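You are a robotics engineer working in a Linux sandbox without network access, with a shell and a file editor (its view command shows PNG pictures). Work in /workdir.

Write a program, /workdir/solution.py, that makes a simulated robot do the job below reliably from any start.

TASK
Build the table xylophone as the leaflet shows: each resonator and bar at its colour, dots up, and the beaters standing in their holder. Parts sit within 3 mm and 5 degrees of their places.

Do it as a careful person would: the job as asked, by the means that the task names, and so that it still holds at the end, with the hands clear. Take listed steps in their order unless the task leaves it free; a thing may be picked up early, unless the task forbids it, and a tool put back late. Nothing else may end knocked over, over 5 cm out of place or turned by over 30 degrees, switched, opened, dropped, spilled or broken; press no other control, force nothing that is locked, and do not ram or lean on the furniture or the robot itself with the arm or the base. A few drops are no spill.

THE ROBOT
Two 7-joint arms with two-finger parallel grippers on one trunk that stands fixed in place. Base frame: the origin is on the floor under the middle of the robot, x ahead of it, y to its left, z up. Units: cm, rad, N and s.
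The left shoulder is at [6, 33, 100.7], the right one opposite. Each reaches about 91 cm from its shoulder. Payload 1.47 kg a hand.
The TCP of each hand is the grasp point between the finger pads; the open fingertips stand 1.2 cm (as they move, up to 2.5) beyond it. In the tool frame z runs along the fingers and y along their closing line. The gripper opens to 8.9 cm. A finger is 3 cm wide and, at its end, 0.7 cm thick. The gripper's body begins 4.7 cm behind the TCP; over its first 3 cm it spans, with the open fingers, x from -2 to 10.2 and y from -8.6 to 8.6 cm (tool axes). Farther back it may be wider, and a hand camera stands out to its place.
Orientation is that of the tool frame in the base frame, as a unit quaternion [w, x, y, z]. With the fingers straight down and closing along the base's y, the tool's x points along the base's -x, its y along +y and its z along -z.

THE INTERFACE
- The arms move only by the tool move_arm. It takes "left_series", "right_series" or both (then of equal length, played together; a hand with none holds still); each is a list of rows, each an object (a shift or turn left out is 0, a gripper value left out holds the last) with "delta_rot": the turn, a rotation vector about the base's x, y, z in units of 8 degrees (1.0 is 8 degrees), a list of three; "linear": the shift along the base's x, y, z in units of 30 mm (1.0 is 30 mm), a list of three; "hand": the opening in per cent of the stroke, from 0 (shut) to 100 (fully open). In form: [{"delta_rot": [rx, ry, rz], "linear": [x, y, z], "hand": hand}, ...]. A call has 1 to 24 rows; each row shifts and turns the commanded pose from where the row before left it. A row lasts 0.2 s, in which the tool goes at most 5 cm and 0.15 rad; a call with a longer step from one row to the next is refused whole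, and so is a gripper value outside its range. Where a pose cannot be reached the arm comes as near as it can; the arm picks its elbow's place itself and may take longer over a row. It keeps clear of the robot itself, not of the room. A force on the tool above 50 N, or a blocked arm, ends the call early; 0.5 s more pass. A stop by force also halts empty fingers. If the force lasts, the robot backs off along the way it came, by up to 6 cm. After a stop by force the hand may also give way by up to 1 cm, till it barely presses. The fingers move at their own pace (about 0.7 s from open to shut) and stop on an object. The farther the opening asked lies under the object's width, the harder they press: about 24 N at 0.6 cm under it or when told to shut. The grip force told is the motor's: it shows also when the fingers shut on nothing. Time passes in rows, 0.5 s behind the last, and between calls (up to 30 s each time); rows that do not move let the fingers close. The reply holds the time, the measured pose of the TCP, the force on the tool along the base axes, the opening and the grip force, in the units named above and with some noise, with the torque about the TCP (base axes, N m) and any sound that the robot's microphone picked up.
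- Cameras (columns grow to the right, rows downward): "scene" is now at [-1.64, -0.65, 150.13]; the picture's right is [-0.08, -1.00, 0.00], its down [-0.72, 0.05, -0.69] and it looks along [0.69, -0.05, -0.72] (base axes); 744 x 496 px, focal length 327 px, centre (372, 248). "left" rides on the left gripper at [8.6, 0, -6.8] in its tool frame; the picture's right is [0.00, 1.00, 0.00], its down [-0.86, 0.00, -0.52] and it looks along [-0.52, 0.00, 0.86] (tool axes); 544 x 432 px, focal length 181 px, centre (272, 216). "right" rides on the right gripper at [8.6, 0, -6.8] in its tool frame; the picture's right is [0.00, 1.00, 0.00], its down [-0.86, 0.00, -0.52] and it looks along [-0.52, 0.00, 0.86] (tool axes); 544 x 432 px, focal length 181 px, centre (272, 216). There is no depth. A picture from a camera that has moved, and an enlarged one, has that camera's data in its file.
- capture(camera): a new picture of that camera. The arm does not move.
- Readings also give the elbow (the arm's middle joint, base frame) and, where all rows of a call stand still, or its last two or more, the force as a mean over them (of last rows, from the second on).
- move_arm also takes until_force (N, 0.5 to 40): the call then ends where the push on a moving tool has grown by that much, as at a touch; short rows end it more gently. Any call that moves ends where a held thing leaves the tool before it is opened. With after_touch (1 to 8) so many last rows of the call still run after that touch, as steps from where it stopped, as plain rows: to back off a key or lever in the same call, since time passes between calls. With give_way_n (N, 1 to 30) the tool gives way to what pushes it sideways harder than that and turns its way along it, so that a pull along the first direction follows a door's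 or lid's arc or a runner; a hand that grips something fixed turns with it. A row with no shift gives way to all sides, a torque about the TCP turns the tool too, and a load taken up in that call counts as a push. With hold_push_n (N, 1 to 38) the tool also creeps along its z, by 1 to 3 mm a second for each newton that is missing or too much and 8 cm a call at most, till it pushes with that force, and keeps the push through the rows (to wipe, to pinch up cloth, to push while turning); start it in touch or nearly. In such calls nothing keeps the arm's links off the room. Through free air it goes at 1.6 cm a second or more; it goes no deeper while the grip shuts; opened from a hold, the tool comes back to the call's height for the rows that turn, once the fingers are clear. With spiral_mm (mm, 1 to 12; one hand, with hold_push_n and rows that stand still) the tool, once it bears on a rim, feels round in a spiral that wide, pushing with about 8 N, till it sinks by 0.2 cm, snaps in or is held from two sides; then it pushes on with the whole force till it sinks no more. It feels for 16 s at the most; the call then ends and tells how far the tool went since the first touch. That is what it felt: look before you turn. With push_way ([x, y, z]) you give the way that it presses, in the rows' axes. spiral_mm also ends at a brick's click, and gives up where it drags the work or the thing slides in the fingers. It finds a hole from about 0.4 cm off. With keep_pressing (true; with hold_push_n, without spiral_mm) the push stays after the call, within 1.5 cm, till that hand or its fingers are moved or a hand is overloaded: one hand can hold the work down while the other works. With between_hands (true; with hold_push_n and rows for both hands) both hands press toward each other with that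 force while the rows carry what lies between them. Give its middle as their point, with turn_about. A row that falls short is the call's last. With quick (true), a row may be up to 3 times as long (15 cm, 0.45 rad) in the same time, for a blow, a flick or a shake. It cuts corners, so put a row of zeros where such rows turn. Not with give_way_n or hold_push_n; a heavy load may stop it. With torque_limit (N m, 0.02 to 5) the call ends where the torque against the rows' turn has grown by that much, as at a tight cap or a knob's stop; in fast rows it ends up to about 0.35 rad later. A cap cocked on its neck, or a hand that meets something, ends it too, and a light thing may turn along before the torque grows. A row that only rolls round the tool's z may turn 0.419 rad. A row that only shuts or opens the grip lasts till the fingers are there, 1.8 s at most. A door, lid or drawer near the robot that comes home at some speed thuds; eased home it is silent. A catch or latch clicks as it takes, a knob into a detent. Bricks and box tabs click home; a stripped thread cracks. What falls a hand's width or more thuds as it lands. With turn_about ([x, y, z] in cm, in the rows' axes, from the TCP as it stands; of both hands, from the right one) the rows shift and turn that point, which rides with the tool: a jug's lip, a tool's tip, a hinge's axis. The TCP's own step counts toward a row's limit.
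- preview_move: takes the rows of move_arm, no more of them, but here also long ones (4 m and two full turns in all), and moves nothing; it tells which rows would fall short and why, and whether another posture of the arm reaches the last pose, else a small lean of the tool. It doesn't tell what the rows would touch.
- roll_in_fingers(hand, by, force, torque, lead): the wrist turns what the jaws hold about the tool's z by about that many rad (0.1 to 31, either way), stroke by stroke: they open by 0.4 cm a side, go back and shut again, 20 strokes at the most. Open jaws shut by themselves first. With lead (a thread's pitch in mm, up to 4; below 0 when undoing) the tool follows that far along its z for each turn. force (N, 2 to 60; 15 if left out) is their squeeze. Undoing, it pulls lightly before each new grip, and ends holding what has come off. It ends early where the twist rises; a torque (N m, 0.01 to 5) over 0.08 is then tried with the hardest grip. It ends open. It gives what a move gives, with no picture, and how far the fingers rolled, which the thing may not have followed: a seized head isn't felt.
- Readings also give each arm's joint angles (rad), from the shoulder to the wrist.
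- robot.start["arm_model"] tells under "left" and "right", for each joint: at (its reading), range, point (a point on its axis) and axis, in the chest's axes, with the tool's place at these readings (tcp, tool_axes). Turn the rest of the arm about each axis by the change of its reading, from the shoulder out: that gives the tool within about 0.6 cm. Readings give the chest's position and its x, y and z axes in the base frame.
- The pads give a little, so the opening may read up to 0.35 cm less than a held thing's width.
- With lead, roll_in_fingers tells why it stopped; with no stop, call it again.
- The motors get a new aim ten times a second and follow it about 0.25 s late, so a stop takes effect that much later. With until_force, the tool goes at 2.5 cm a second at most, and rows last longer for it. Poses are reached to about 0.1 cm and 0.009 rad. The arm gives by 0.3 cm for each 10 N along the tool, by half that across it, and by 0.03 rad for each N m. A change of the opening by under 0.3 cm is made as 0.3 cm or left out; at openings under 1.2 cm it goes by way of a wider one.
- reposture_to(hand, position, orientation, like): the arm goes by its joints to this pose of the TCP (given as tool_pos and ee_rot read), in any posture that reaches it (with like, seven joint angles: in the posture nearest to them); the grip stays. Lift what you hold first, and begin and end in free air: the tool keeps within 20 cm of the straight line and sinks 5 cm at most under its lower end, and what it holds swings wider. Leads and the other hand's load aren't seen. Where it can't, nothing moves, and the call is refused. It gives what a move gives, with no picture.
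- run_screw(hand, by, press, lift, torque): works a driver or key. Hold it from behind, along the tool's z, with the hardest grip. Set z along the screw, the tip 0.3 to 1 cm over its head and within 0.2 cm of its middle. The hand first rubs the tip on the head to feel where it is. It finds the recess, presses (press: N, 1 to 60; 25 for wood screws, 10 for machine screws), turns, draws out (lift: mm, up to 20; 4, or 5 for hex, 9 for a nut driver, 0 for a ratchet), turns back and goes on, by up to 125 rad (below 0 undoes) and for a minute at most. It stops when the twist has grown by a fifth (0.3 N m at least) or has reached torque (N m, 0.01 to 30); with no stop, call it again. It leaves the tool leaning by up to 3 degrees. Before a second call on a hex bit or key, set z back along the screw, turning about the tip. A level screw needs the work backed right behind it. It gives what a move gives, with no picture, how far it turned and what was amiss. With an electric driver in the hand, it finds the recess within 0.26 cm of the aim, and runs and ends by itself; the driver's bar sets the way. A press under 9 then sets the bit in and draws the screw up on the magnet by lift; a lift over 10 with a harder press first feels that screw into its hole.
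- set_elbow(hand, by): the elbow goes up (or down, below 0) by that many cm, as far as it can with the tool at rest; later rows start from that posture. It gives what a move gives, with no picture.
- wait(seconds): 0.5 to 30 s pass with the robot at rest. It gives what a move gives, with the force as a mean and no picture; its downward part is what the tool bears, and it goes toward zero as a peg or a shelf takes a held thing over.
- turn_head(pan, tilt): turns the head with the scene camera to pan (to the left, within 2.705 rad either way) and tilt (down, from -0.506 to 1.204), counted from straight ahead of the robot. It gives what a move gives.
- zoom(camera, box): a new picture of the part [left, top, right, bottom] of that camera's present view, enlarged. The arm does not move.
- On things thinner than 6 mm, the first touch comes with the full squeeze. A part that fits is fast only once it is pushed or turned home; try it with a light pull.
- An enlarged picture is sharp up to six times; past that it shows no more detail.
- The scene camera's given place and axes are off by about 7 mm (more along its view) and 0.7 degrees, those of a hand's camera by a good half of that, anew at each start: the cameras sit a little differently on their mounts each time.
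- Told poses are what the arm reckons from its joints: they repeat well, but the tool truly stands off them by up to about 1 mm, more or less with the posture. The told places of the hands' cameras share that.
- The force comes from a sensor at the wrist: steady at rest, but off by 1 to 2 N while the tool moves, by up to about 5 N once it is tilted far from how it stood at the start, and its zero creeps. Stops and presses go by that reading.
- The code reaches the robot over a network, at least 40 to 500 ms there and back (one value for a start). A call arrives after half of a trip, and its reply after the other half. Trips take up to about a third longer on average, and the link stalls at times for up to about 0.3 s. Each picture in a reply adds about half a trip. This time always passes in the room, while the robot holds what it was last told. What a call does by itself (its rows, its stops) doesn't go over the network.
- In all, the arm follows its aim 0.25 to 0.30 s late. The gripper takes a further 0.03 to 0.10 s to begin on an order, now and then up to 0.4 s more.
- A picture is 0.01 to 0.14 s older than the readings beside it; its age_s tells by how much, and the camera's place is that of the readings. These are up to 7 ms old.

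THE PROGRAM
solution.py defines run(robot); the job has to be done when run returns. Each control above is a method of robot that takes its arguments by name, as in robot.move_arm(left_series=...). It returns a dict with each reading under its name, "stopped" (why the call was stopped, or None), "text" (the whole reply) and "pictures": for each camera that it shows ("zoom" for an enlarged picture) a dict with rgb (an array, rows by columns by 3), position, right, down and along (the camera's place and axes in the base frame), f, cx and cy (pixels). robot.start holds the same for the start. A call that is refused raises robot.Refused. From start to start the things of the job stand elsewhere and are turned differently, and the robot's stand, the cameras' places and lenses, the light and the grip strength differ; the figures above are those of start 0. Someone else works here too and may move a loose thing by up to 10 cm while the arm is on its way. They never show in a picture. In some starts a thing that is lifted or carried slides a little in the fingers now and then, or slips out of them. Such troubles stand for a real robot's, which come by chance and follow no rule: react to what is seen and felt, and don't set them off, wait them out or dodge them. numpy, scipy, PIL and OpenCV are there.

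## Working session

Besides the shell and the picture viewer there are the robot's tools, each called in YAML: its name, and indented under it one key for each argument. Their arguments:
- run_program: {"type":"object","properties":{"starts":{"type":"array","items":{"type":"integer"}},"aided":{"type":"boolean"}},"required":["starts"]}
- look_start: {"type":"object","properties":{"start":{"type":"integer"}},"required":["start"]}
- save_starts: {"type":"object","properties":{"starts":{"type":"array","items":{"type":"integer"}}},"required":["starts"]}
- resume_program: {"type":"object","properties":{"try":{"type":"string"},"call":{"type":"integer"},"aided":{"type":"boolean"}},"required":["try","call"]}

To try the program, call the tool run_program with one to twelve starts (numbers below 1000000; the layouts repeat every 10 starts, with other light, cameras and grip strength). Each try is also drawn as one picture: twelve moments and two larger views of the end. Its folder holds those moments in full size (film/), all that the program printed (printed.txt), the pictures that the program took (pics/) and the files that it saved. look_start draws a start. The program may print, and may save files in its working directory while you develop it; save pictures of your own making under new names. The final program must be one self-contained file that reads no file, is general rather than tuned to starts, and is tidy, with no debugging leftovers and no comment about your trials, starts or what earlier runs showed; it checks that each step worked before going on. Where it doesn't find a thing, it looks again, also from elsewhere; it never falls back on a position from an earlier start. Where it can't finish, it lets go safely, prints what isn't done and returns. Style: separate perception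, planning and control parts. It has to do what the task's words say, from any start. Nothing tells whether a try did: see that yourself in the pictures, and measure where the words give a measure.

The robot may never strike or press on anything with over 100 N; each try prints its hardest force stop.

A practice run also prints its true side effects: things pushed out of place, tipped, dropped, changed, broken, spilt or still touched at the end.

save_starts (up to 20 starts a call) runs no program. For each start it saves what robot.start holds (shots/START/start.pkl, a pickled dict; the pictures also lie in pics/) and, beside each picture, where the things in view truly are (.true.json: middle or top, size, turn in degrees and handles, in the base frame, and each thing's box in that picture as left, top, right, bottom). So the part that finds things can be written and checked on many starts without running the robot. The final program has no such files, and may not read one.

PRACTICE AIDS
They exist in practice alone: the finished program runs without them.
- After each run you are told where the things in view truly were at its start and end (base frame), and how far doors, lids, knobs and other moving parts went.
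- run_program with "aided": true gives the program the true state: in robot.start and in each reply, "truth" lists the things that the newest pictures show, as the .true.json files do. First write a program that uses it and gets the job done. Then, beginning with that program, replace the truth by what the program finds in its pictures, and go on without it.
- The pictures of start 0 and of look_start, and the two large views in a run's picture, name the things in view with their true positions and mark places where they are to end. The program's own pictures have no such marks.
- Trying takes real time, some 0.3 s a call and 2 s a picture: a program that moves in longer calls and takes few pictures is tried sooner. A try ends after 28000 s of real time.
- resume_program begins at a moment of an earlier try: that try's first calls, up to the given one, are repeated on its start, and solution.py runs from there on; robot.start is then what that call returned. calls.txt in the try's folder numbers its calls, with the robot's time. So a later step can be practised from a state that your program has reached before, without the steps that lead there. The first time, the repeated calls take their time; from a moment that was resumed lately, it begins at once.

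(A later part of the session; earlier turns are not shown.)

```bash
cd /workdir/dev; cat src/p3_perception.py
```

```text
# ======================================================================================
# Perception
# ======================================================================================

PAINT_TABLE = np.array(list(PAINTS.values()), np.float32)
GREY, DARK = PAINT_NAMES.index("grey"), PAINT_NAMES.index("dark")
# Edges of these paints often stand before the same paint, so they aren't missed.
FAINT = [PAINT_NAMES.index(paint) for paint in ("grey", "wood", "rosewood")]


def likeness(colours, paint):
    """From 0 to 1: how well balanced colours (rows, columns, 3) match a paint, or one per row."""
    hue, saturation, value = cv2.split(cv2.cvtColor(colours, cv2.COLOR_RGB2HSV))
    middle, spread, dullest, richest, darkest, brightest = PAINT_TABLE[np.atleast_1d(paint)].T[:, :, None]
    off_hue = np.abs((hue - middle + 180) % 360 - 180)
    return (np.clip(2.4 - 1.4 * off_hue / spread, 0, 1)
            * np.clip(1 + np.minimum(saturation - dullest, richest - saturation) / 0.12, 0, 1)
            * np.clip(1 + np.minimum(value - darkest, brightest - value) / 0.2, 0, 1))


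class View:
    """One picture with its camera's pose, corrected by the error of the camera's mount."""

    def __init__(self, picture, mount, blockers=()):
        axes = np.c_[picture["right"], picture["down"], picture["along"]]
        self.told = shift(*picture["position"])
        self.told[:3, :3] = Rotation.from_matrix(axes).as_matrix()
        self.pose = self.told @ mount
        self.focal, self.centre = picture["f"], np.array([picture["cx"], picture["cy"]]) - 0.5
        self.image = cv2.GaussianBlur(picture["rgb"].astype(np.float32), (0, 0), 0.7)
        self.size = np.array(self.image.shape[1::-1])
        self.blockers, self.maps = list(blockers), {}
        self.covered = self._mask(self.blockers)

    @property
    def eye(self):
        return self.pose[:3, 3]

    def project(self, points):
        """Pixels and depths of points."""
        local = (points - self.eye) @ self.pose[:3, :3]
        depth = np.maximum(local[..., 2], 1e-3)
        return self.focal * local[..., :2] / depth[..., None] + self.centre, depth

    def on_plane(self, pixels, height):
        rays = np.c_[(pixels - self.centre) / self.focal, np.ones(len(pixels))] @ self.pose[:3, :3].T
        rays = rays[rays[:, 2] < -0.05]
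        return self.eye + rays * ((height - self.eye[2]) / rays[:, 2:])

    def _mask(self, solids):
        mask = np.zeros(self.image.shape[:2], np.uint8)
        for solid in solids:
            pixels, depth = self.project(skin(solid, 3.0))
            if (depth > 0.5).sum() > 2:
                cv2.fillConvexPoly(mask, cv2.convexHull(np.rint(pixels[depth > 0.5]).astype(np.int32)), 1)
        return mask > 0

    def cells(self, points):
        """Index of the pixel of each point, and whether that pixel shows the room."""
        pixels = np.rint(np.clip(self.project(points)[0], -1, 1e4)).astype(int)
        inside = ((pixels >= 0) & (pixels < self.size)).all(axis=-1)
        index = np.where(inside, pixels[..., 1] * self.size[0] + pixels[..., 0], 0)
        return index, inside & ~self.covered.ravel()[index]

    def balance(self, table_height, tint):
        """Makes the bare table white, and gives its colour; of a known tint only the brightness may change."""
        index, shown = self.cells(lattice(np.arange(52, 90), np.arange(-56, 57), table_height))
        colours = self.image.reshape(-1, 3)[index[shown]]
        if tint is None:
            grey = colours[colours.min(axis=1) > np.maximum(0.68 * colours.max(axis=1), 35)]
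            colour = np.median(grey if len(grey) else self.image.reshape(-1, 3), axis=0)
        else:
            ratios = colours / tint
            gains = ratios[(np.ptp(ratios, axis=1) < 0.1 * ratios[:, 1]) & (ratios[:, 1] > 0.45), 1]
            colour = tint * (np.median(gains) if len(gains) > 150 else 1)
        self.image /= colour.astype(np.float32)
        return colour

    def paint_map(self, paint):
        if paint not in self.maps:
            self.maps[paint] = likeness(self.image, PAINT_NAMES.index(paint))
        return self.maps[paint]


def agreement(view, thing, poses):
    """For each pose: from 0 to 1, how well the view shows the thing's patches there."""
    axes, origins = poses[:, :3, :3].transpose(0, 2, 1), poses[:, None, :3, 3]
    logs, weights = 0.0, 0.0
    for patch in thing.patches:
        points = patch.points @ axes + origins
        index, shown = view.cells(points)
        facing = np.ones_like(shown)
        if patch.normals is not None:
            normals = np.broadcast_to(patch.normals, patch.points.shape) @ axes
            facing = (normals * unit(view.eye - points)).sum(axis=2) > 0.25
        match = view.paint_map(patch.paint).ravel()[index]
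        match = np.where(shown, match if patch.present else 1 - match, 0.55)
        weight = np.minimum(facing.sum(axis=1) / 2, 1)
        logs += weight * np.log(0.03 + (match * facing).sum(axis=1) / np.maximum(facing.sum(axis=1), 1))
        weights += weight
    return np.exp(logs / np.maximum(weights, 1e-6)) * (weights > 0)


def guesses(view, thing, rest, height, region, count=3):
    """The best few distinct poses in which the thing rests at a height with its key on its paint."""
    key, paint = thing.keys[0 if rest[2, 2] > 0.5 else -1]
    pixels = np.argwhere((view.paint_map(paint) > 0.6) & ~view.covered)[:, ::-1]
    level = height + moved(rest, key)[2]
    cells, hits = np.unique(np.rint(view.on_plane(pixels, level)[:, :2] / 0.4), axis=0, return_counts=True)
    spots = np.c_[0.4 * cells, np.full(len(cells), level)][np.argsort(-hits)]
    spots = spots[region(spots)][:600]
    radius = max(norm(moved(rest, patch.points - key)[:, :2], axis=1).max() for patch in thing.patches)
    turns = np.array([turn(Z, yaw) for yaw in np.linspace(0, 360, int(12 * radius), endpoint=False)])
    turned = turns @ shift(*-moved(rest, key)) @ rest
    turned[:, 2, 3] = height + rest[2, 3]
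    scored = []
    for first in range(0, len(spots), 100):
        poses = np.repeat(turned[None], len(spots[first:first + 100]), axis=0)
        poses[:, :, :2, 3] += spots[first:first + 100, None, :2]
        scores = agreement(view, thing, poses.reshape(-1, 4, 4)).reshape(len(poses), -1)
        scored += [(row.max(), options[row.argmax()]) for row, options in zip(scores, poses)]
    found = []
    for score, pose in sorted(scored, key=lambda guess: -guess[0]):
        if score > 0.5 and len(found) < count and all(gap_between(pose, other)[0] > 1.2 for _, other in found):
            found.append((score, pose))
    return found


# sought: how many edges ought to be found anywhere; plain: how many against the bare table.
Marks = namedtuple("Marks", "view points pixels normals sought plain")


def find_marks(view, outline, pose, blockers, reach):
    """Looks up to reach cm to each side of an outline for the edges of its paints."""
    world = moved_edges(pose, outline)
    pixels, depth = view.project(world["point"])
    along, inward = (100 * (view.project(world["point"] + 0.01 * world[field])[0] - pixels) for field in ("along", "inward"))
    normals = unit(along[:, ::-1] * (1, -1))
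    breadth = (normals * inward).sum(axis=1)
    normals *= -np.sign(breadth[:, None])
    keep = (depth > 2) & (np.abs(breadth) > 1.6) & ((pixels > 4) & (pixels < view.size - 5)).all(axis=1)
    if blockers:
        keep[keep] = ~Solids(blockers).hide(view.eye, world["point"][keep])
    outline, pixels, depth, normals = outline[keep], pixels[keep], depth[keep], normals[keep]
    if not keep.any():
        return Marks(view, outline["point"], pixels, normals, 0, 0)
    span = np.clip(reach * view.focal / depth, 1.5, 45)[:, None]
    offsets = np.arange(-2 * int(span.max()) - 8, 2 * int(span.max()) + 9) / 2
    across = (pixels[:, None] + offsets[:, None] * normals[:, None]).astype(np.float32)
    colours = cv2.remap(view.image, across, None, cv2.INTER_LINEAR, borderMode=cv2.BORDER_REPLICATE)
    match, light = likeness(colours, outline["paint"]), colours.max(axis=2) + 0.03
    drop = match[:, :-8] - match[:, 8:]
    drop = np.where(outline["paint"][:, None] == DARK, 1.4 * (0.9 - light[:, :-8] / light[:, 8:]), drop)
    slope = norm(colours[:, 5:-3] - colours[:, 3:-5], axis=2)
    offsets = offsets[4:-4]
    peak = (slope >= np.roll(slope, 1, axis=1)) & (slope >= np.roll(slope, -1, axis=1)) & (np.abs(offsets) <= span)
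    merit = peak * np.sqrt(slope) * (drop > 0.3) * drop * (1 - 0.4 * (offsets / span) ** 2)
    rows, best = np.arange(len(merit)), merit[:, 1:-1].argmax(axis=1) + 1
    before, top, after = (slope[rows, best + i] for i in (-1, 0, 1))
    offset = offsets[best] + 0.25 * (before - after) / np.minimum(before - 2 * top + after, -1e-6)
    good = merit[rows, best] > 0.05
    return Marks(view, outline["point"][good], (pixels + offset[:, None] * normals)[good], normals[good],
                 (good | ~np.isin(outline["paint"], FAINT)).sum(), (good | (outline["paint"] != GREY)).sum())


def misfit(marks, pose):
    """How far each mark lies off the outline (cm), its noise, and its change with a nudge."""
    view, points = marks.view, moved(pose, marks.points)
    pixels, depth = view.project(points)
    errors = ((marks.pixels - pixels) * marks.normals).sum(axis=1) * depth / view.focal
    slant = ((pixels - view.centre) * marks.normals).sum(axis=1) / view.focal
    gradient = np.c_[marks.normals, -slant] @ view.pose[:3, :3].T
    change = np.c_[gradient, np.radians(np.cross(points - pose[:3, 3], gradient))]
    return errors, np.hypot(0.025, 0.4 * depth / view.focal), change


Fit = namedtuple("Fit", "pose support cover count marks")


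def fit_outline(views, outline_for, pose, doubt, solids_for, reach, axes=np.eye(3)):
    """Fits a pose to the edges in the views.

    doubt is the spread of the given pose: shifts along and turns about the given axes.
    support tells which share of the outline that should be in sight was found in its place.
    """
    prior = np.kron(np.eye(2), axes.T) / np.asarray(doubt, float)[:, None]
    guess = pose
    for scope in np.geomspace(reach, 0.1, 3 + int(reach > 0.4) + int(reach > 0.9)):
        marks = [find_marks(view, outline_for(moved(inv(pose), view.eye)), pose,
                            solids_for(pose, view), scope) for view in views]
        for _ in range(4):
            errors, noise, change = map(np.concatenate, zip(*[misfit(m, pose) for m in marks]))
            weights = 1 / (2 * noise * np.hypot(1, errors / np.hypot(noise, scope / 4)))
            system = np.r_[change * weights[:, None], prior]
            wanted = np.r_[errors * weights, prior @ step_between(pose, guess)]
            pose = nudged(pose, np.linalg.lstsq(system, wanted, rcond=None)[0])
    count = int((np.abs(errors) < 2 * noise).sum())
    return Fit(pose, count / max(sum(m.sought for m in marks), 1), count / max(sum(m.plain for m in marks), 1), count, marks)


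def calibrate(sightings, frame_pose, frame_doubt):
    """One camera's mount error and the frame's pose, from marks on the frame and the fingers.

    Each sighting is marks with the pose of what they lie on, or with None for the frame.
    """
    doubt = np.r_[[0.5] * 6, frame_doubt]

    def errors(values):
        found = [values / doubt]
        for marks, pose in sightings:
            marks.view.pose = marks.view.told @ nudged(np.eye(4), values[:6])
            error, noise, _ = misfit(marks, nudged(frame_pose, values[6:]) if pose is None else pose)
            found.append(np.arctan(error / noise / 3))
        return np.concatenate(found)

    values = least_squares(errors, np.zeros(12), x_scale=doubt).x
    return nudged(np.eye(4), values[:6]), nudged(frame_pose, values[6:])


# Doubts: of a part on the table or leaning, and of the frame, also as an uncalibrated camera sees it.
RESTING = (1.0, 1.0, 0.06, 0.15, 0.15, 5.0)
LEANING = (1.0, 1.0, 0.7, 8.0, 8.0, 8.0)
STANDING = (0.5, 0.5, 0.15, 0.25, 0.25, 1.5)
UNCALIBRATED = (2.0, 2.0, 2.0, 0.6, 0.6, 3.0)


def track(world, thing, views, pose, doubt, reach, axes=np.eye(3)):
    """Fits a thing, with all that sits on it, while the other known things may hide it."""
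    members = {thing: np.eye(4), **{part: part.local for part in world.parts if part.holder is thing}}
    others = world.solids(members, -0.04)
    own = [solid for member, local in members.items() for solid in posed(local, member.solids, -0.04)]

    def outline_for(eye):
        return np.concatenate([moved_edges(local, member.outline(moved(inv(local), eye))) for member, local in members.items()])

    return fit_outline(views, outline_for, pose, doubt, lambda at, view: others + posed(at, own) + view.blockers, reach, axes)


def frame_marks(world, view, pose):
    return track(world, world.frame, [view], pose, [1.0] * 6, 0.35).marks[0]


def finger_marks(view, tool, width):
    outline = finger_outline(width)
    return fit_outline([view], lambda eye: outline, tool, [0.5] * 6, lambda pose, view: [], 1.0).marks[0]


def quality(view, thing, fit):
    return agreement(view, thing, fit.pose[None])[0] * fit.support * (fit.count > 15 and fit.cover > thing.least_cover)


def around(pose, radius):
    return lambda spots: norm(spots[:, :2] - pose[:2, 3], axis=1) < radius


def within_reach(spots):
    return (spots[:, 0] > 45) & (spots[:, 0] < 105) & (np.abs(spots[:, 1]) < 66)


def vacant(world, thing, view, region):
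    """Narrows a region to the spots that no other known thing fills or hides."""
    twins = [part for part in world.parts if part.kind == thing.kind and part is not thing and part.local is not None]
    others = world.solids([thing], 0.4) + [solid for part in twins for solid in posed(part.pose, part.solids, 1.0)]
    return lambda spots: region(spots) & ~Solids(others).hide(view.eye, spots) if others else region(spots)


def best_pose(thing, sightings):
    """The pose of the best of some fits, each given with its view; or None if none is good."""
    rated = [(quality(view, thing, fit), fit) for view, fit in sightings]
    rated = [(merit * np.sqrt(fit.count), fit.pose) for merit, fit in rated if merit > 0.42]
    return thing.named_pose(max(rated, key=lambda option: option[0])[1]) if rated else None


def resting_fits(world, thing, views, heights, region, doubt=RESTING):
    """Fits of the thing lying at one of the heights, each with its view; the usual way of lying first."""
    found = []
    for rest in thing.rests:
        for view in views:
            free = vacant(world, thing, view, region)
            options = [guess for height in heights for guess in guesses(view, thing, rest, height, free)]
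            poses = [pose for _, pose in sorted(options, key=lambda guess: -guess[0])[:3]]
            if rest is not thing.rests[0]:
                poses += [turned_about(pose, moved(pose, thing.middle)) for pose in poses]
            found += [(view, track(world, thing, [view], pose, doubt, 0.7)) for pose in poses]
        if any(quality(view, thing, fit) > 0.8 for view, fit in found):
            break
    return found


def search(world, thing, views, heights, doubt=RESTING):
    """The pose in which the views show the thing lying anywhere at one of the heights; or None."""
    return best_pose(thing, resting_fits(world, thing, views, heights, within_reach, doubt))


def confirm(world, part, views):
    """The pose of a loose part if the views show it about where it was, else None."""
    pose = best_pose(part, [(view, track(world, part, [view], part.pose, RESTING, 0.5)) for view in views])
    return pose if pose is None or gap_between(part.pose, pose)[0] > 0.8 else part.pose


def best_in_all(world, part, views, poses):
    """The pose, fitted from one of these, that suits all the views best; or None. Leaning must fit clearly better."""
    rated = []
    for pose, (doubt, reach, weight) in product(poses, ((RESTING, 0.7, 1.0), (LEANING, 1.2, 0.8))):
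        fit = track(world, part, views, pose, doubt, reach)
        merit = fit.support * np.mean([agreement(view, part, fit.pose[None])[0] for view in views])
        if merit > 0.4 and fit.count > 30 and fit.cover > 0.8 * part.least_cover:
            rated.append((weight * merit * fit.count, fit.pose))
    return part.named_pose(max(rated, key=lambda option: option[0])[1]) if rated else None


def search_closely(world, part, views):
    """The pose of a part from close views of where it was seen; or None."""
    fits = resting_fits(world, part, views, [world.table_height], around(part.pose, 14))
    fits.sort(key=lambda sighting: -sighting[1].support * sighting[1].count)
    return best_in_all(world, part, views, [part.pose] + [fit.pose for _, fit in fits[:6]])


def search_leaning(world, part, views, more_views=()):
    """The pose of a part that lies on or against something: guessed in some views, fitted in all; or None."""
    tilts = [turn(axis, angle) for axis in (X, Y) for angle in (0, 15, 35, 60, 90, 120, 150, 175)][1:]
    poses = [pose for view, tilt, height in product(views, tilts, world.table_height + np.arange(0.5, 18, 1.2))
             for _, pose in guesses(view, part, tilt, height, vacant(world, part, view, within_reach), 1)]
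    if not poses:
        return None
    views = [*views, *more_views]
    scores = sum(agreement(view, part, np.array(poses)) for view in views)
    return best_in_all(world, part, views, [poses[index] for index in np.argsort(-scores)[:8]])


def frame_guesses(world, view, last):
    """Poses to try for a frame that isn't at its last pose: beside it, or where its dots or bars are."""
    frame, height = world.frame, world.table_height
    poses = [shift(*offset) @ last for offset in lattice((0, -2.5, 2.5), (0, -2.5, 2.5), 0)]
    poses += [pose for _, pose in guesses(view, frame, frame.rests[0], height, around(last, 18))]
    for bar in [bar for bar in world.bars if bar in world.seated][-3:]:
        for _, pose in guesses(view, bar, bar.rests[0], height + frame.HEIGHT + Rail.FELT, around(bar.pose, 14), 1):
            poses += [pose @ turn(Z, yaw) @ inv(bar.local) for yaw in (0, 180)]
    return poses


def follow_frame(world, view, doubt=STANDING):
    """The frame's pose as this view shows it, also if it has been moved; or None."""
    frame = world.frame
    last = levelled(frame.pose)
    last[2, 3] = world.table_height + frame.HEIGHT
    best = track(world, frame, [view], last, doubt, 0.5)
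    if best.support < 0.55 or doubt is UNCALIBRATED:
        wide = np.maximum(doubt, (2, 2, 0, 0, 0, 4))
        fits = [track(world, frame, [view], pose, wide, 1.5) for pose in frame_guesses(world, view, last)]
        best = max([best] + fits, key=lambda fit: fit.support * fit.count)
    return best.pose if best.support > 0.4 and best.count > 60 else None


def follow_loose(world, part, view):
    """The pose of a loose part as this view shows it, also if it has been moved; or None."""
    fit = track(world, part, [view], part.pose, RESTING, 0.6)
    if quality(view, part, fit) > 0.55:
        return fit.pose
    elsewhere = resting_fits(world, part, [view], [world.table_height], around(part.pose, 14))
    return best_pose(part, [(view, fit)] + elsewhere)


def in_plain_view(world, part, view):
    """Whether the view would show most of the part, and from near enough."""
    points = moved(part.pose, part.outline(moved(inv(part.pose), view.eye))["point"])
    shown = view.cells(points)[1] & ~Solids(world.solids([part])).hide(view.eye, points)
    return shown.mean() > 0.6 and norm(points.mean(axis=0) - view.eye) < 32


def follow_held(world, part, views, gripped):
    """The pose of a part in the fingers, in which it may have slid from the gripped pose; or None."""
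    axes, doubt = gripped[:3, :3], np.array(part.held_doubt)
    fit = track(world, part, views, gripped, doubt, 0.4, axes)
    if fit.marks[0].sought < 20:
        return gripped
    if fit.support < 0.6:
        starts = [gripped @ shift(x, 0, z) @ turn(Y, tilt * doubt[4]) for x, z, tilt in product((-0.6, 0, 0.6), (0, -0.6), (-4, 0, 4))]
        fits = [track(world, part, views, pose, doubt * (2, 1, 2, 1, 3, 1), 0.6, axes) for pose in starts]
        best = max(fits, key=lambda other: other.count * other.support)
        fit = best if best.support > fit.support + 0.15 else fit
    return fit.pose if fit.support > 0.4 and fit.count > 15 else None


def follow_hole(world, beater, view):
    """The frame's pose, level and at its own height, shifted so that the beater's hole is where the view shows it."""
    frame, hole = world.frame, world.frame.HOLDER_HOLE * (world.side_for(beater), 1, 1)
    spot, = view.on_plane(view.project(moved(frame.pose, hole[None]))[0], world.table_height + frame.HEIGHT + hole[2])
    stick = posed(beater.pose, beater.solids, 0.1)
    fit = fit_outline([view], lambda eye: ring_edges(eye, np.zeros(3), 0.5, "dark", 40), shift(*spot),
                      (0.5, 0.5, 1e-3, 1e-3, 1e-3, 1e-3), lambda pose, view: stick, 0.5)
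    found = fit.pose if fit.support > 0.4 and fit.count > 10 else shift(*spot)
    return found @ turn(Z, heading(frame.pose[:3, 0])) @ shift(*-hole)


def by_touch(part, pose, eye, height):
    """A held part's pose, moved along the line of sight so that its end is at a height that it touched."""
    end, = moved(pose, part.mating_points())
    ray, error = unit(end - eye), height - end[2]
    return shift(*ray * error / ray[2]) @ pose if abs(error) < 0.8 else pose


def seated_pose(world, part, view):
    """The part's pose if the view shows it in its seat, else None."""
    seat = world.seat(part)
    fit = track(world, part, [view], seat, part.seated_doubt, 0.4)
    distance, angle = gap_between(part.like(fit.pose, seat), seat)
    return fit.pose if fit.support > 0.42 and fit.count > 15 and distance < part.seated_gap and angle < 3.5 else None
```

```bash
cd /workdir/dev; cat src/p4_planning.py
```

```text
# ======================================================================================
# Planning
# ======================================================================================

HANDS, STROKE = ("left", "right"), 8.9
READY_X, READY_HEIGHT, USUAL_TABLE_HEIGHT = 60.0, 32.0, 75.0


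def pointing(azimuth, pitch):
    """The tool pitched forward from straight down, its camera on top and its fingers level."""
    return turn(Z, azimuth) @ turn(Y, -pitch) @ turn(X, 180)


def above(tool, height):
    """The tool drawn up by a height, along the faces of its finger pads."""
    way = Z - tool[2, 1] * tool[:3, 1]
    return shift(*way * height / way[2]) @ tool


class Chain:
    """The kinematics of one arm. Like the robot, it follows a path with the least joint motion."""

    LONGEST_STRETCH, TOOL_LENGTH, WRIST_OFFSET = 63.6, 24.7, 7.6

    def __init__(self, model, chest):
        self.axes, self.points = unit(np.array(model["axis"], float)), np.array(model["point"]) + chest
        self.zero, self.limits = np.array(model["at"]), np.array(model["range"])
        self.tool = shift(*np.add(model["tcp"], chest))
        self.tool[:3, :3] = Rotation.from_matrix(np.transpose(model["tool_axes"])).as_matrix()
        self.shoulder = self.points[0]

    def forward(self, joints):
        """The tool's pose, and each joint's axis and a point on it."""
        rotation, offset, axes, points = np.eye(3), np.zeros(3), [], []
        for axis, point, angle in zip(self.axes, self.points, joints - self.zero):
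            axes.append(rotation @ axis)
            points.append(rotation @ point + offset)
            rotation = rotation @ cv2.Rodrigues(axis * angle)[0]
            offset = points[-1] - rotation @ point
        pose = shift(*offset)
        pose[:3, :3] = rotation
        return pose @ self.tool, np.array(axes), np.array(points)

    def solve(self, joints, target, rounds):
        """Joints near the given ones that reach the target, with the points of the arm; or None."""
        for _ in range(rounds):
            pose, axes, points = self.forward(joints)
            error = np.r_[target[:3, 3] - pose[:3, 3], 25 * cv2.Rodrigues(target[:3, :3] @ pose[:3, :3].T)[0].ravel()]
            if norm(error) < 0.05:
                return joints, points
            jacobian = np.c_[np.cross(axes, pose[:3, 3] - points), 25 * axes].T
            step = jacobian.T @ np.linalg.solve(jacobian @ jacobian.T + 0.3 * np.eye(6), error)
            joints = joints + step * min(1, 0.5 / np.abs(step).max())
        return None

    def strain(self, poses):
        """How uncomfortable each pose of the tool is; infinite where it is of no use."""
        reach, fingers = poses[..., :3, 3] - self.shoulder, poses[..., :3, 2]
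        along = (reach * fingers).sum(axis=-1)
        across = norm(reach - along[..., None] * fingers, axis=-1)
        stretch = np.hypot(along - self.TOOL_LENGTH, across - self.WRIST_OFFSET)
        slant = norm(fingers[..., :2], axis=-1) - (fingers[..., :2] * unit(reach[..., :2])).sum(axis=-1)
        roll = np.abs(poses[..., 2, 1])
        usable = (stretch < self.LONGEST_STRETCH) & (slant < 1.0) & (fingers[..., 2] < -0.3) & (roll < 0.45)
        return np.where(usable, np.maximum(stretch - 59, 0) ** 2 / 25 + 1.5 * slant + roll, np.inf)

    def postures(self, pose):
        """Some postures with the elbow up that reach the pose."""
        found = []
        wrists = ((0, 0.5), (0, -0.5), (1.2, 0.6), (-1.2, 0.6))
        for (swing, elbow), (roll, bend) in product(((0.3, 0), (0.7, -0.7), (-0.1, 0.7), (-1.0, 1.2)), wrists):
            seed = np.array([swing, 0.6, elbow, 1.6, roll, bend, -roll])
            relative = inv(self.forward(seed)[0]) @ pose
            seed[6] += np.arctan2(relative[1, 0] - relative[0, 1], relative[0, 0] + relative[1, 1]) * self._roll_sign()
            solved = self.solve(seed, pose, 30)
            if solved:
                joints = np.where(self.limits[:, 1] > np.pi, solved[0], (solved[0] + np.pi) % (2 * np.pi) - np.pi)
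                if all(np.abs(joints - other).max() > 0.25 for other in found):
                    found.append(joints)
        return found

    def _roll_sign(self):
        return np.sign(self.axes[6] @ self.tool[:3, 2])

    def follow(self, joints, poses, obstacles):
        """How awkward it is to follow the poses from these joints, and the joints at each; or None."""
        track, arms = [], []
        for pose in poses:
            solved = self.solve(joints, pose, 8)
            if not solved or np.abs(solved[0] - joints).max() > 0.6:
                return None
            joints, points = solved
            if np.minimum(joints - self.limits[:, 0], self.limits[:, 1] - joints).min() < 0.12:
                return None
            track.append(joints)
            arms.append(points)
        track, arms = np.array(track), np.array(arms)
        elbows, wrists = arms[:, 3], arms[:, 4]
        forearms = np.concatenate([wrists + share * (elbows - wrists) for share in (0, 0.2, 0.5, 1)])
        room = obstacles.distance(forearms, 12).min() - 6.5
        inward = (np.sign(self.shoulder[1]) * (self.shoulder[1] - elbows[:, 1])).max()
        if room < 0 or inward > 22 or track[:, 5].min() < -1.3:
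            return None
        margin = np.minimum(track - self.limits[:, 0], self.limits[:, 1] - track).min()
        steps = np.abs(np.diff(track, axis=0, prepend=track[:1]))
        cost = (np.exp(-margin / 0.25) + 0.5 * np.exp(-room / 1.5) + 2 * steps.max() + 0.03 * steps.sum()
                + 0.03 * max(inward - 5, 0) + 0.03 * max(self.shoulder[2] - elbows[:, 2].min(), 0))
        return cost, track

    def posture_for(self, waypoints, obstacles):
        """The best joints at the first waypoint for following them all; or None.

        Small differences grow where the upper arm passes upright, so the postures beside it must do too.
        """
        poses = poses_along(waypoints, 3.0, 6.0)
        backwards = [self.follow(joints, poses[::-1], obstacles) for joints in self.postures(poses[-1])]
        starts = [track[-1] for _, track in filter(None, backwards)] + self.postures(poses[0])
        forwards = [self.follow(joints, poses, obstacles) for joints in starts]
        swivel = np.array([0.15, 0, -0.15, 0, 0, 0, 0])
        for _, track in sorted(filter(None, forwards), key=lambda option: option[0]):
            if all(self.follow(track[0] + side * swivel, poses, obstacles) for side in (-1, 1)):
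                return track[0]
        return None


# The tool's pose in the part's frame, the part's width there, and the openings worth trying.
Grasp = namedtuple("Grasp", "pose width openings cost")


def grasp_at(corner, pitch, width, plays, cost, rest=np.eye(4)):
    """The grasp that puts the lowest corner of the fingers at a point, while the part is in the given pose."""
    pose = shift(*corner) @ pointing(0, pitch) @ shift(np.copysign(1.5, pitch), 0, -finger_tip(width))
    return Grasp(inv(rest) @ pose, width, [round(min(width + play, STROKE), 1) for play in plays], cost)


def resonator_grasps(part):
    """By the collar when it stands or lies, by the tube when it is overturned, or by both its ends."""
    width, plays = 2 * part.RADIUS, (1.5, 0.9, 0.45)
    standing = [grasp_at(((pitch - 45) / 100, 0, -1.2), pitch, width, plays, abs(pitch - 50) / 50)
                for pitch in (50, 58, 42, 34, 26, 66)]
    lying = [grasp_at((pitch / 30 - 1.5 + 0.65 * way, 0, 0.8), pitch, width, plays, 0.5 + abs(pitch - 50) / 100,
                      turn(Z, 90 - 90 * way) @ part.rests[1])
             for way, pitches in ((1, (55, 45, 20, 0)), (-1, (40, 20, 0))) for pitch in pitches]
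    overturned = [grasp_at((x, 0, part.length - 2.2), pitch, 2 * part.TUBE, (2.2, 1.5), 0.5, part.rests[2])
                  for x, pitch in ((-0.5, 58), (-0.3, 65), (1.1, -20), (1.0, -30))]
    endwise = [grasp_at((-1.5, part.length / 2, -depth), 0, part.length, (1.5, 0.7), 1.5 - depth, turn(X, 90))
               for depth in (0.6, 0.0)]
    return standing + lying + overturned + endwise


def rail_grasps(part):
    """By two neighbouring pins, whether these point up, towards the hand or away from it."""
    ways = [(0.4, part.FELT + 0.3, pitch, abs(pitch - 58) / 20, np.eye(4)) for pitch in (58, 52, 63)]
    ways += [(x, 0.22, pitch, 2.0, turn(Z, yaw) @ part.rests[1])
             for x, pitch, yaw in ((-2.6, 65, 0), (-2.8, 59, 0), (2.2, 0, 180), (2.2, 4, 180))]
    return [grasp_at((x, pins * part.PIN_SPACING, z), pitch, part.PIN_SPACING + 2 * part.PIN, (1.6, 0.8), cost + 2 * abs(pins), rest)
            for x, z, pitch, cost, rest in ways for pins in (0, -1, 1)]


def bar_grasps(part):
    """Across it, with the hand over any of its four long faces."""
    flat, on_edge = (2 * part.HALF_WIDTH, (1.3, 0.8, 0.36)), (part.THICKNESS, (2.0, 1.3, 0.8))
    return [grasp_at((-back, 0, -0.2), pitch, *(on_edge if roll % 180 else flat), abs(pitch - 56) / 25 + back ** 2 / 25,
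                     turn(X, roll) @ shift(z=part.THICKNESS / 2))
            for roll in (0, 90, 180, 270) for pitch in (56, 62, 66, 48, 38, 25)
            for back in np.arange(0, min(part.half_length - 1.5, 8), 1.5)]


def beater_grasps(part):
    """By the stick, with the fingertips as low as the things about it allow."""
    rest = part.rests[0]
    return [grasp_at((down, 0, floor), pitch, 2 * part.STICK, (2.4, 1.6, 0.9),
                     abs(pitch - 42) / 40 + abs(down - 8) / 15 + 2 * (floor - 0.2), rest)
            for pitch in (42, 52, 30) for down in (8.0, 5.5, 3.2) for floor in (0.2, 0.4, 0.58, 0.76)]


GRASPS = {Resonator: resonator_grasps, Rail: rail_grasps, Bar: bar_grasps, Beater: beater_grasps}


@lru_cache(maxsize=None)
def hand_skin(width):
    fingers, rest = gripper(width)
    return (np.concatenate([skin(solid, 0.6) for solid in fingers]),
            np.concatenate([skin(solid, 1.7) for solid in rest]))


def hand_room(obstacles, pose, width):
    """The hand's distance from the obstacles beyond the least that is allowed."""
    fingers, rest = hand_skin(round(width, 1))
    room = obstacles.distance(moved(pose, fingers), 2.5).min() + 0.03
    return room if room < 0 else min(room, obstacles.distance(moved(pose, rest), 3.0).min() - 0.35)


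def is_free(obstacles, waypoints, spacing, width, room, load=None, load_room=0.0):
    """Whether the hand, and the points of its load, keep their room all along the way."""
    return all(hand_room(obstacles, pose, width) > room
               and (load is None or obstacles.distance(moved(pose, load), 2).min() > load_room)
               for pose in poses_along(waypoints, spacing, 6.0)[1:])


def route(obstacles, start, end, width, lifts, load=None):
    """The lowest free way up, across and down, as waypoints; or None.

    lifts are the least at both ends. Where something overhangs the start, the way leads back first.
    """
    off, over = above(start, lifts[0]), above(end, lifts[1])
    if not (is_free(obstacles, [start, off], 1.2, width, 0) and is_free(obstacles, [end, over], 1.2, width, 0)):
        return None
    for way in ([off], [off, shift(-5) @ off]):
        for height in np.arange(min(off[2, 3], over[2, 3]), 122, 1.5):
            first, last = (above(pose, max(0, height - pose[2, 3])) for pose in (way[-1], over))
            if is_free(obstacles, [first, last], 2.0, width, 1.0, load, 1.4):
                if all(is_free(obstacles, leg, 1.2, width, 0, load, -0.15) for leg in (way + [first], [over, last])):
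                    return [start] + way * (len(way) > 1) + [first, last, end]
                break
    return None


def release_for(obstacles, pose, grasp, drop):
    """The least height above a pose, with the opening, at which the hand can let go; or None."""
    for height in np.arange(0.1, drop + 0.01, 0.3):
        for opening in grasp.openings:
            room = hand_room(obstacles, above(pose, height), opening)
            if room > (0 if opening == grasp.openings[-1] else 0.25):
                return height, opening, room
    return None


def ready_above(pose, table_height):
    """A pose high above and short of everything, in which the arm may change its posture."""
    return shift(min(READY_X - pose[0, 3], 0), 0, table_height + READY_HEIGHT - pose[2, 3]) @ pose


def way_out(world, pose, width):
    """Waypoints that take an empty hand from a pose to a ready pose."""
    obstacles, ready = world.obstacles(), ready_above(pose, world.table_height)
    routes = (route(obstacles, pose @ shift(z=-back), ready, width, (3.0, 0)) for back in (0, 4, 8))
    return next(filter(None, routes), [above(pose, 12), ready])


def viewpoints(frame_pose, side):
    """Two quite different poses from which a hand (side 1: the left) sees the whole frame."""
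    x, y, z = frame_pose[:3, 3]
    return [shift(x - 9, y + 14 * side, z + 15) @ pointing(-35 * side, 40),
            shift(x - 8, y + 3 * side, z + 13) @ pointing(-20 * side, 45) @ turn(Z, -45 * side)]


def search_poses(table_height, side):
    """Poses from which a hand (side 1: the left) sees its half of the table, also behind things."""
    return [shift(x, y * side, table_height + 24) @ pointing(azimuth * side, pitch)
            for x, y, azimuth, pitch in ((58, 8, -10, 35), (62, 40, 0, 40), (76, 34, -10, 55))]


def seat_viewpoint(world, part):
    """The nearer hand, and a pose from which it sees a part's seat."""
    x, y, _ = world.seat(part)[:3, 3]
    return HANDS[int(y < 0)], shift(x - 8, y, world.table_height + 25) @ pointing(0, 50)


def stray_viewpoints(world, point):
    """The nearer hand, and two poses from which it sees a point from different sides."""
    spot = shift(*point[:2], world.table_height + 26)
    return HANDS[int(point[1] < 0)], [spot @ turn(Z, azimuth) @ shift(-18) @ pointing(0, 50) for azimuth in (-40, 40)]


def lookout(world, part, hover, eye):
    """The tool's pose from which to aim: for a beater, one that shows its tip clear of other wood."""
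    if isinstance(part, Beater):
        others, tip = Solids(world.solids([part], 0.6)), moved(part.local, part.mating_points())
        for offset in sorted(lattice(0, np.arange(-7, 1), (0, 2, 4)), key=norm):
            pose = shift(*offset) @ hover
            if not others.hide(moved(pose, eye), moved(pose, 3 * tip - 2 * eye))[0]:
                return pose
    return hover


def next_offset(misses):
    """The sideways offset from the aim that is likeliest to find the seat, after those that missed it."""
    offsets = lattice(np.linspace(-0.5, 0.5, 21), np.linspace(-0.5, 0.5, 21), 0)
    odds = np.exp(-norm(offsets, axis=1) / 0.15)
    for miss in misses:
        odds *= 1 - 0.85 * np.exp(-(norm((offsets - miss)[:, :2], axis=1) / 0.11) ** 2)
    return offsets[odds.argmax()]


# approach: from the ready pose to where the hand looks at the part; carry: from the grasp to the release.
Plan = namedtuple("Plan", "cost hand part grasp opening joints approach carry spot")
Option = namedtuple("Option", "cost pose opening")


class Planner:
    """Plans the moves of one part while all the others stay where they are."""

    def __init__(self, world, chains, part, failed=(), ahead=False):
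        self.world, self.chains, self.part = world, chains, part
        self.failed = [(plan.hand, plan.carry[0], plan.carry[-1]) for plan in failed if plan.part is part]
        self.obstacles, self.grasps = world.obstacles([part], ahead), GRASPS[type(part)](part)
        self.points = np.concatenate([skin(solid, 1.0) for solid in part.solids])
        twists = np.array([turn(Z, twist) for twist in part.twists])
        self.tools = twists @ np.array([grasp.pose for grasp in self.grasps])[:, None]
        self.known = {}

    def _pick(self, tool, grasp):
        for opening in grasp.openings:
            room = hand_room(self.obstacles, tool, opening)
            if room > 0.12:
                return Option(0.7 * np.exp(-room / 0.3) + 0.3 * np.exp(grasp.width - opening), tool, opening)
        return None

    def _place(self, tool, grasp, drop):
        release = release_for(self.obstacles, tool, grasp, drop)
        if not release:
            return None
        height, opening, room = release
        return Option(0.25 * height + 0.3 * np.exp(-room / 0.3), above(tool, height), opening)

    def _options(self, hand, index, pose, drop=None):
        """The few most comfortable ways to take the part at a pose or, given a drop, to leave it."""
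        key = hand, index, pose.tobytes(), drop
            tools, grasp = pose @ self.tools[index], self.grasps[index]
            strains, self.known[key] = self.chains[hand].strain(tools), []
            for strain, tool in sorted(zip(strains, tools), key=lambda pair: pair[0]):
                if strain == np.inf or len(self.known[key]) == 5:
                    break
                option = self._pick(tool, grasp) if drop is None else self._place(tool, grasp, drop)
                if option:
                    self.known[key].append(option._replace(cost=option.cost + strain))

    def _strains(self, pose):
        """For each hand and grasp, the least strain of holding the part in a pose."""
        return np.array([self.chains[hand].strain(pose @ self.tools).min(axis=1) for hand in HANDS])

    def _bounds(self, start, goal):
        """For each hand and grasp, a lower bound on the cost of a transfer from reach alone."""
        return [grasp.cost for grasp in self.grasps] + self._strains(start) + self._strains(goal)

    def _pick_costs(self):
        """For each hand and grasp, the least cost of taking the part where it lies."""
        return np.array([[grasp.cost + min([option.cost for option in self._options(hand, index, self.part.pose)] + [np.inf])
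                          for index, grasp in enumerate(self.grasps)] for hand in HANDS])

    def _pairings(self, start, goal, drop, limit):
        """The ways to take the part at the start and let it go at the goal, cheapest first."""
        bounds, found = self._bounds(start, goal), []
        for bound, (side, index) in sorted(zip(bounds.ravel(), np.ndindex(bounds.shape))) + [(limit, (0, 0))]:
            found.sort(key=lambda pairing: pairing[0])
            while found and found[0][0] < min(bound + 0.6, limit):
                yield found.pop(0)
            if bound >= limit:
                return
            hand, grasp = HANDS[side], self.grasps[index]
            for pick in self._options(hand, index, start):
                found += [(grasp.cost + pick.cost + place.cost + gap_between(pick.pose, place.pose)[1] / 300, hand, grasp, pick, place)
                          for place in self._options(hand, index, goal, drop)]

    def transfer(self, start, spot=None, limit=10.0):
        """A plan that takes the part from the start to its seat, or to a spot on the table; or None."""
        part, tried = self.part, []
        goal, entry, drop = (self.world.seat(part), part.entry, part.drop) if spot is None else (spot, 0.0, 0.15)
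        for cost, hand, grasp, pick, place in self._pairings(start, goal, drop, limit):
            if any(hand == other and gap_between(pick.pose, a)[1] + gap_between(place.pose, b)[1] < 15
                   and gap_between(pick.pose, a)[0] < 1 for other, a, b in tried + self.failed):
                continue
            tried.append((hand, pick.pose, place.pose))
            carry = route(self.obstacles, pick.pose, place.pose, grasp.width, (2.0, entry + 1.5), moved(inv(grasp.pose), self.points))
            ready = ready_above(pick.pose, self.world.table_height)
            lift = max(9.0, moved(start, self.points)[:, 2].max() + 6.0 - pick.pose[2, 3])
            approach = carry and route(self.obstacles, ready, pick.pose, pick.opening, (0, lift))
            if approach and (joints := self.chains[hand].posture_for(approach + carry[1:], self.obstacles)) is not None:
                return Plan(cost, hand, part, grasp, pick.opening, joints, approach[:-1] + [above(pick.pose, lift)], carry, spot)
            if len(tried) > 14:
                break
        return None

    def spots(self, area):
        """Resting poses within the area (a polygon), each with the room that it has about it."""
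        shape = np.concatenate([skin(solid, 2.5) for solid in self.part.solids])
        places = lattice(np.arange(50, 80, 2.5), np.arange(-42, 43, 6), self.world.table_height)
        others, found = Solids(self.world.solids([self.part])), []
        for place, lay in product(places, self.part.halfway if self.part.overturned() else self.part.lays):
            spot = shift(*place - moved(lay, shape).mean(axis=0) * (1, 1, 0)) @ lay
            points = moved(spot, shape)
            ends = points[np.r_[points[:, :2].argmin(axis=0), points[:, :2].argmax(axis=0)], :2]
            inside = min(cv2.pointPolygonTest(area, tuple(end), True) for end in ends)
            if inside > -0.5:
                found.append((spot, others.distance(points, min(inside + 2.5, 5.0)).min()))
        return [(spot, room) for spot, room in found if room > 2.0]

    def by_way_of_table(self, area, limit, onward=None):
        """A plan that lays the part on a spot from which this or an onward planner gets it to its seat; or None."""
        start, seat, onward, picks = self.part.pose, self.world.seat(self.part), onward or self, self._pick_costs()
        ranked = [((picks + self._strains(spot)).min() + min(self._bounds(spot, seat).min(), 20) + 3 / room, spot)
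                  for spot, room in self.spots(area) if gap_between(spot, start) > (1.0, 0)]
        for bound, spot in sorted(ranked, key=lambda option: option[0])[:20]:
            if bound < np.inf and (self.part.overturned() or onward.transfer(spot, limit=limit)):
                if plan := self.transfer(start, spot, limit):
                    return plan
        return None

    def aside(self, area, crowd):
        """A plan that lays the part on a roomy spot, well away from a crowd of solids; or None."""
        start, picks = self.part.pose, self._pick_costs()
        ranked = [((picks + self._strains(spot)).min() + 6 / room, spot) for spot, room in self.spots(area)
                  if crowd.distance(moved(spot, self.points), 8.0).min() > 7.0]
        plans = (self.transfer(start, spot) for bound, spot in sorted(ranked, key=lambda option: option[0])[:10] if bound < np.inf)
        return next(filter(None, plans), None)


def plan_next(world, chains, parts, area, failed):
    """A plan for one of the parts: an easy way before an awkward one, straight before roundabout."""
    planners = [Planner(world, chains, part, failed) for part in parts]
    for planner in planners:
        troublesome = planner.part.leaning(world.table_height) or len(planner.failed) > 2
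        if troublesome and (plan := planner.by_way_of_table(area, 10.0)):
            return plan
    for limit in (2.6, 10.0):
        for planner in planners:
            if plan := planner.transfer(planner.part.pose, limit=limit):
                return plan
        for planner in planners:
            if plan := planner.by_way_of_table(area, limit + 0.6):
                return plan
    return plan_next(world, chains, parts, area, []) if failed else plan_room(world, chains, parts, area)


def plan_ahead(world, chains, part, area):
    """A plan that moves a part which will be hard to get at once the bars overhang the table; or None."""
    now, later = Planner(world, chains, part), Planner(world, chains, part, ahead=True)
    if later.transfer(part.pose, limit=1.5):
        return None
    return now.by_way_of_table(area, 3.2, later) or now.by_way_of_table(area, 10.0, later)


def plan_room(world, chains, parts, area):
    """A plan that takes the nearest neighbour of the parts out of the way; or None."""
    crowd = Solids([solid for part in parts for solid in posed(part.pose, part.solids)])
    planners = [Planner(world, chains, other) for other in world.loose() if other not in parts]
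    gaps = [crowd.distance(moved(planner.part.pose, planner.points), 6.0).min() for planner in planners]
    for gap, planner in sorted(zip(gaps, planners), key=lambda pair: pair[0]):
        plan = gap < 6.0 and planner.aside(area, crowd)
        if plan:
            return plan
    return None
```

```bash
cd /workdir/dev; cat src/p5_control.py; cat harness.py; cat t40.py
```

```text
# ======================================================================================
# Control
# ======================================================================================

ROW_CM, ROW_DEGREES, MOST_ROWS = 3.0, 8.0, 24
BRISK, CAREFUL, CREEPING = (3.5, 7.0), (1.5, 4.0), (0.2, 1.0)
PARK_JOINTS = (-0.13, -0.87, -0.6, 2.62, 0.05, 0.65, -0.73)


class Setback(Exception):
    """A step didn't work out, and has to be planned and tried anew."""


class Link:
    """Calls the robot and keeps its newest readings."""

    def __init__(self, robot):
        self.robot, self.readings = robot, dict(robot.start)

    def call(self, control, **arguments):
        try:
            reply = getattr(self.robot, control)(**arguments)
        except self.robot.Refused as refusal:
            raise Setback(f"{control} was refused: {refusal}") from None
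        self.readings.update(reply)
        return reply


class Arm:
    """Moves one hand. Rows count from the commanded pose, which is kept as aim."""

    def __init__(self, link, hand):
        self.link, self.hand, self.side = link, hand, 1 if hand == "left" else -1
        self.aim, self.parked = self.pose, False

    def _reading(self, name):
        return self.link.readings[f"{self.hand}_{name}"]

    @property
    def pose(self):
        pose = shift(*self._reading("tool_pos"))
        pose[:3, :3] = Rotation.from_quat(np.roll(self._reading("ee_rot"), -1)).as_matrix()
        return pose

    @property
    def width(self):
        return self._reading("width")

    def _play(self, rows, **options):
        self.parked = False
        return self.link.call("move_arm", **{f"{self.hand}_series": rows}, **options)["stopped"]

    def follow(self, waypoints, pace=BRISK, opening=None, **options):
        """Goes through the waypoints, resting at each; tells whether it got to the last."""
        poses = [self.aim]
        for waypoint in waypoints:
            if gap_between(poses[-1], waypoint) > (1e-3, 1e-3):
                poses += poses_along([poses[-1], waypoint], *pace)[1:] + [waypoint]
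        steps = [step_between(start, end) for start, end in zip(poses, poses[1:])] or [np.zeros(6)]
        rows = [{"linear": list(step[:3] / ROW_CM), "delta_rot": list(step[3:] / ROW_DEGREES)} for step in steps]
        if opening is not None:
            rows[0]["hand"] = min(100 * opening / STROKE, 100)
        for first in range(0, len(rows), MOST_ROWS):
            stopped = self._play(rows[first:first + MOST_ROWS], **options)
            self.aim = poses[min(first + MOST_ROWS, len(poses) - 1)]
            distance, angle = gap_between(self.pose, self.aim)
            if stopped or distance > 0.6 or angle > 2.5:
                self.aim = self.pose
                return False
        return True

    def go(self, waypoints, pace=BRISK, opening=None):
        if not self.follow(waypoints, pace, opening):
            raise Setback(f"the {self.hand} arm didn't get through: {self.link.readings['stopped'] or 'out of reach'}")

    def align(self, target, points, tolerance):
        """Goes to the target so that the given points (tool frame) end within a tolerance sideways."""
        self.go([target], CAREFUL)
        for _ in range(5):
            errors = (moved(target, points) - moved(self.pose, points))[:, :2]
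            if norm(errors, axis=1).max() < tolerance:
                return
            step = np.r_[errors.mean(axis=0), 0, 0, 0, 0]
            if norm(errors - step[:2], axis=1).max() > tolerance / 2:
                step[5] = step_between(self.pose, target)[5]
            self.go([nudged(self.aim, step)], CAREFUL)

    def lower(self, depth, force=5.0, pace=CREEPING):
        """Goes down by a depth or till it touches; gives the part of the depth that is left."""
        goal = above(self.pose, -depth)[2, 3]
        self.follow([above(self.aim, -depth)], pace, until_force=force)
        return self.pose[2, 3] - goal

    def grip(self, opening):
        self._play([{"hand": float(np.clip(100 * opening / STROKE, 0, 100))}])

    def _swing(self, pose, **options):
        orientation = np.roll(Rotation.from_matrix(pose[:3, :3]).as_quat(), 1)
        self.link.call("reposture_to", hand=self.hand, position=pose[:3, 3].tolist(),
                       orientation=orientation.tolist(), **options)
        self.aim, self.parked = self.pose, False

    def reposture(self, pose, joints):
        """Goes to a pose in the posture of these joints, by a detour where the direct way is refused."""
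        halfway = nudged(self.pose, step_between(self.pose, pose) / 2)
        for detour in ([], [halfway], [pose], [raised(halfway, 8)]):
            with suppress(Setback):
                for stop in detour:
                    self._swing(stop)
                self._swing(pose, like=list(map(float, joints)))
                if gap_between(self.pose, pose)[0] < 2:
                    return
        raise Setback(f"the {self.hand} arm can't change its posture")

    def park(self):
        """From a ready pose to one beside the table, out of the scene camera's sight."""
        self.reposture(shift(38, 56 * self.side, 108) @ pointing(0, 45), PARK_JOINTS)
        self.parked = True


class Cameras:
    """Takes pictures and makes views of them, with what is known of each camera's faults."""

    def __init__(self, link, arms, world):
        self.link, self.arms, self.world = link, arms, world
        self.mounts, self.tints = dict.fromkeys(("scene", *HANDS), np.eye(4)), {}

    def _view(self, camera, picture):
        blockers = []
        if camera in self.arms:
            fingers, rest = gripper(round(self.arms[camera].width, 1))
            blockers = posed(self.arms[camera].pose, fingers + rest[:-1], 0.05)
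        view = View(picture, self.mounts[camera], blockers)
        self.tints.setdefault(camera, view.balance(self.world.table_height or USUAL_TABLE_HEIGHT, self.tints.get(camera)))
        return view

    def look(self, camera):
        return self._view(camera, self.link.call("capture", camera=camera)["pictures"][camera])

    def close_up(self, camera, whole, point, magnify=3.0):
        """An enlarged view about a point of the camera's whole view."""
        size = whole.size / magnify
        corner = np.clip(whole.project(np.array(point, float))[0] - size / 2, 0, whole.size - size)
        reply = self.link.call("zoom", camera=camera, box=np.r_[corner, corner + size].tolist())
        return self._view(camera, reply["pictures"]["zoom"])

    def scene(self, points, pan=0.0, tilt=0.8):
        """Enlarged views of the scene camera, one about each point."""
        self.link.call("turn_head", pan=pan, tilt=tilt)
        whole = self.look("scene")
        return [self.close_up("scene", whole, point) for point in points]

# ---------------- test harness ----------------
import random
_R = random.Random()
def scramble(b, part, seq):
    far = Solids([box((0, 1), (0, 1), (0, 1))]); keep = part.lays, part.halfway
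    try:
        for lays in seq:
            part.lays = part.halfway = lays
            plan = Planner(b.world, b.chains, part).aside(b.area, far)
            if not plan: print('SCRAMBLE no plan', part.name); break
            log('-- scramble'); b.carry_out(plan)
            if part.local is None: print('SCRAMBLE lost', part.name); break
    except Setback as e: print('SCRAMBLE setback', e)
    part.lays, part.halfway = keep; part.forget(); log('-- scrambled')
_complete = Builder.complete; _done = set()
def complete(self, step):
    w = self.world; key = step[0].name
    if TEST == 'odd' and key not in _done:
        _done.add(key); p = _R.choice(step)
        if key == w.resonators[4].name: scramble(self, p, [p.halfway, [p.rests[2]]])
        if key == w.rails[0].name: scramble(self, min(step, key=lambda r: r.pose[0, 3]), [[shift(z=0.9) @ turn(Y, _R.choice((-58, 58)))]])
        if key == w.bars[0].name: scramble(self, p, [p.halfway, yawed(p.rests[1], range(-180, 180, 15))])
        if key == w.bars[4].name: scramble(self, p, [p.halfway, yawed(p.rests[2], range(-180, 180, 15))])
    try: return _complete(self, step)
    except Stuck as e:
        if isinstance(step[0], Rail): raise
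        print('STUCK', e)
        if step[0] is w.beaters[0]: raise
Builder.complete = complete
_go = Arm.go
def go(self, waypoints, pace=BRISK, opening=None):
    f = sys._getframe(1)
    if TEST == 'drop' and f.f_code.co_name == 'carry_out' and pace is BRISK and _R.random() < RATE and _S.get('drops', 0) < MOST and any(k in f.f_locals['part'].name for k in KINDS):
        _S['drops'] = _S.get('drops', 0) + 1
        poses = poses_along([self.aim] + waypoints, 1.0, 7.0); n = min(int(len(poses) * 0.8), _R.randrange(0, 17))
        keep = [q for q in waypoints if any(np.allclose(q, x, atol=1e-6) for x in poses[:n])]
        _go(self, keep + [poses[n]]); self.grip(self.width + 1.2); w = self.width; self.grip(0.1)
        print('DROPPED', f.f_locals['part'].name, self.pose[:3, 3])
        raise Setback('dropped')
    return _go(self, waypoints, pace, opening)
Arm.go = go
# find lost parts in the last surveys of a run
from rp import *
for r in sys.argv[1:]:
    d,L=runlog(r); looks=L['looks']
    sc=[l['call'] for l in looks if l['cam']=='scene' and l['pic']['f']>500]
    # the first survey after the last transfer
    last=max(L['states']); cs=[c for c in sc if c>last][:3]; hv=[l['call'] for l in looks if l['cam']!='scene' and l['call']>cs[-1]][:7]
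    V=[moment(r,c)[2] for c in cs]; w=moment(r,hv[0] if hv else cs[-1])[0]; print(r,cs,hv)
    for p in w.lost():
        t=time.time(); pose=search(w,p,V,[w.table_height]); how='search'
        if pose is None: pose=search_leaning(w,p,V,[moment(r,c)[2] for c in hv]); how='lean'
        print(' ',p.name,how,None if pose is None else (pose[:3,3],pose[:3,0],pose[:3,2]),round(time.time()-t))
```

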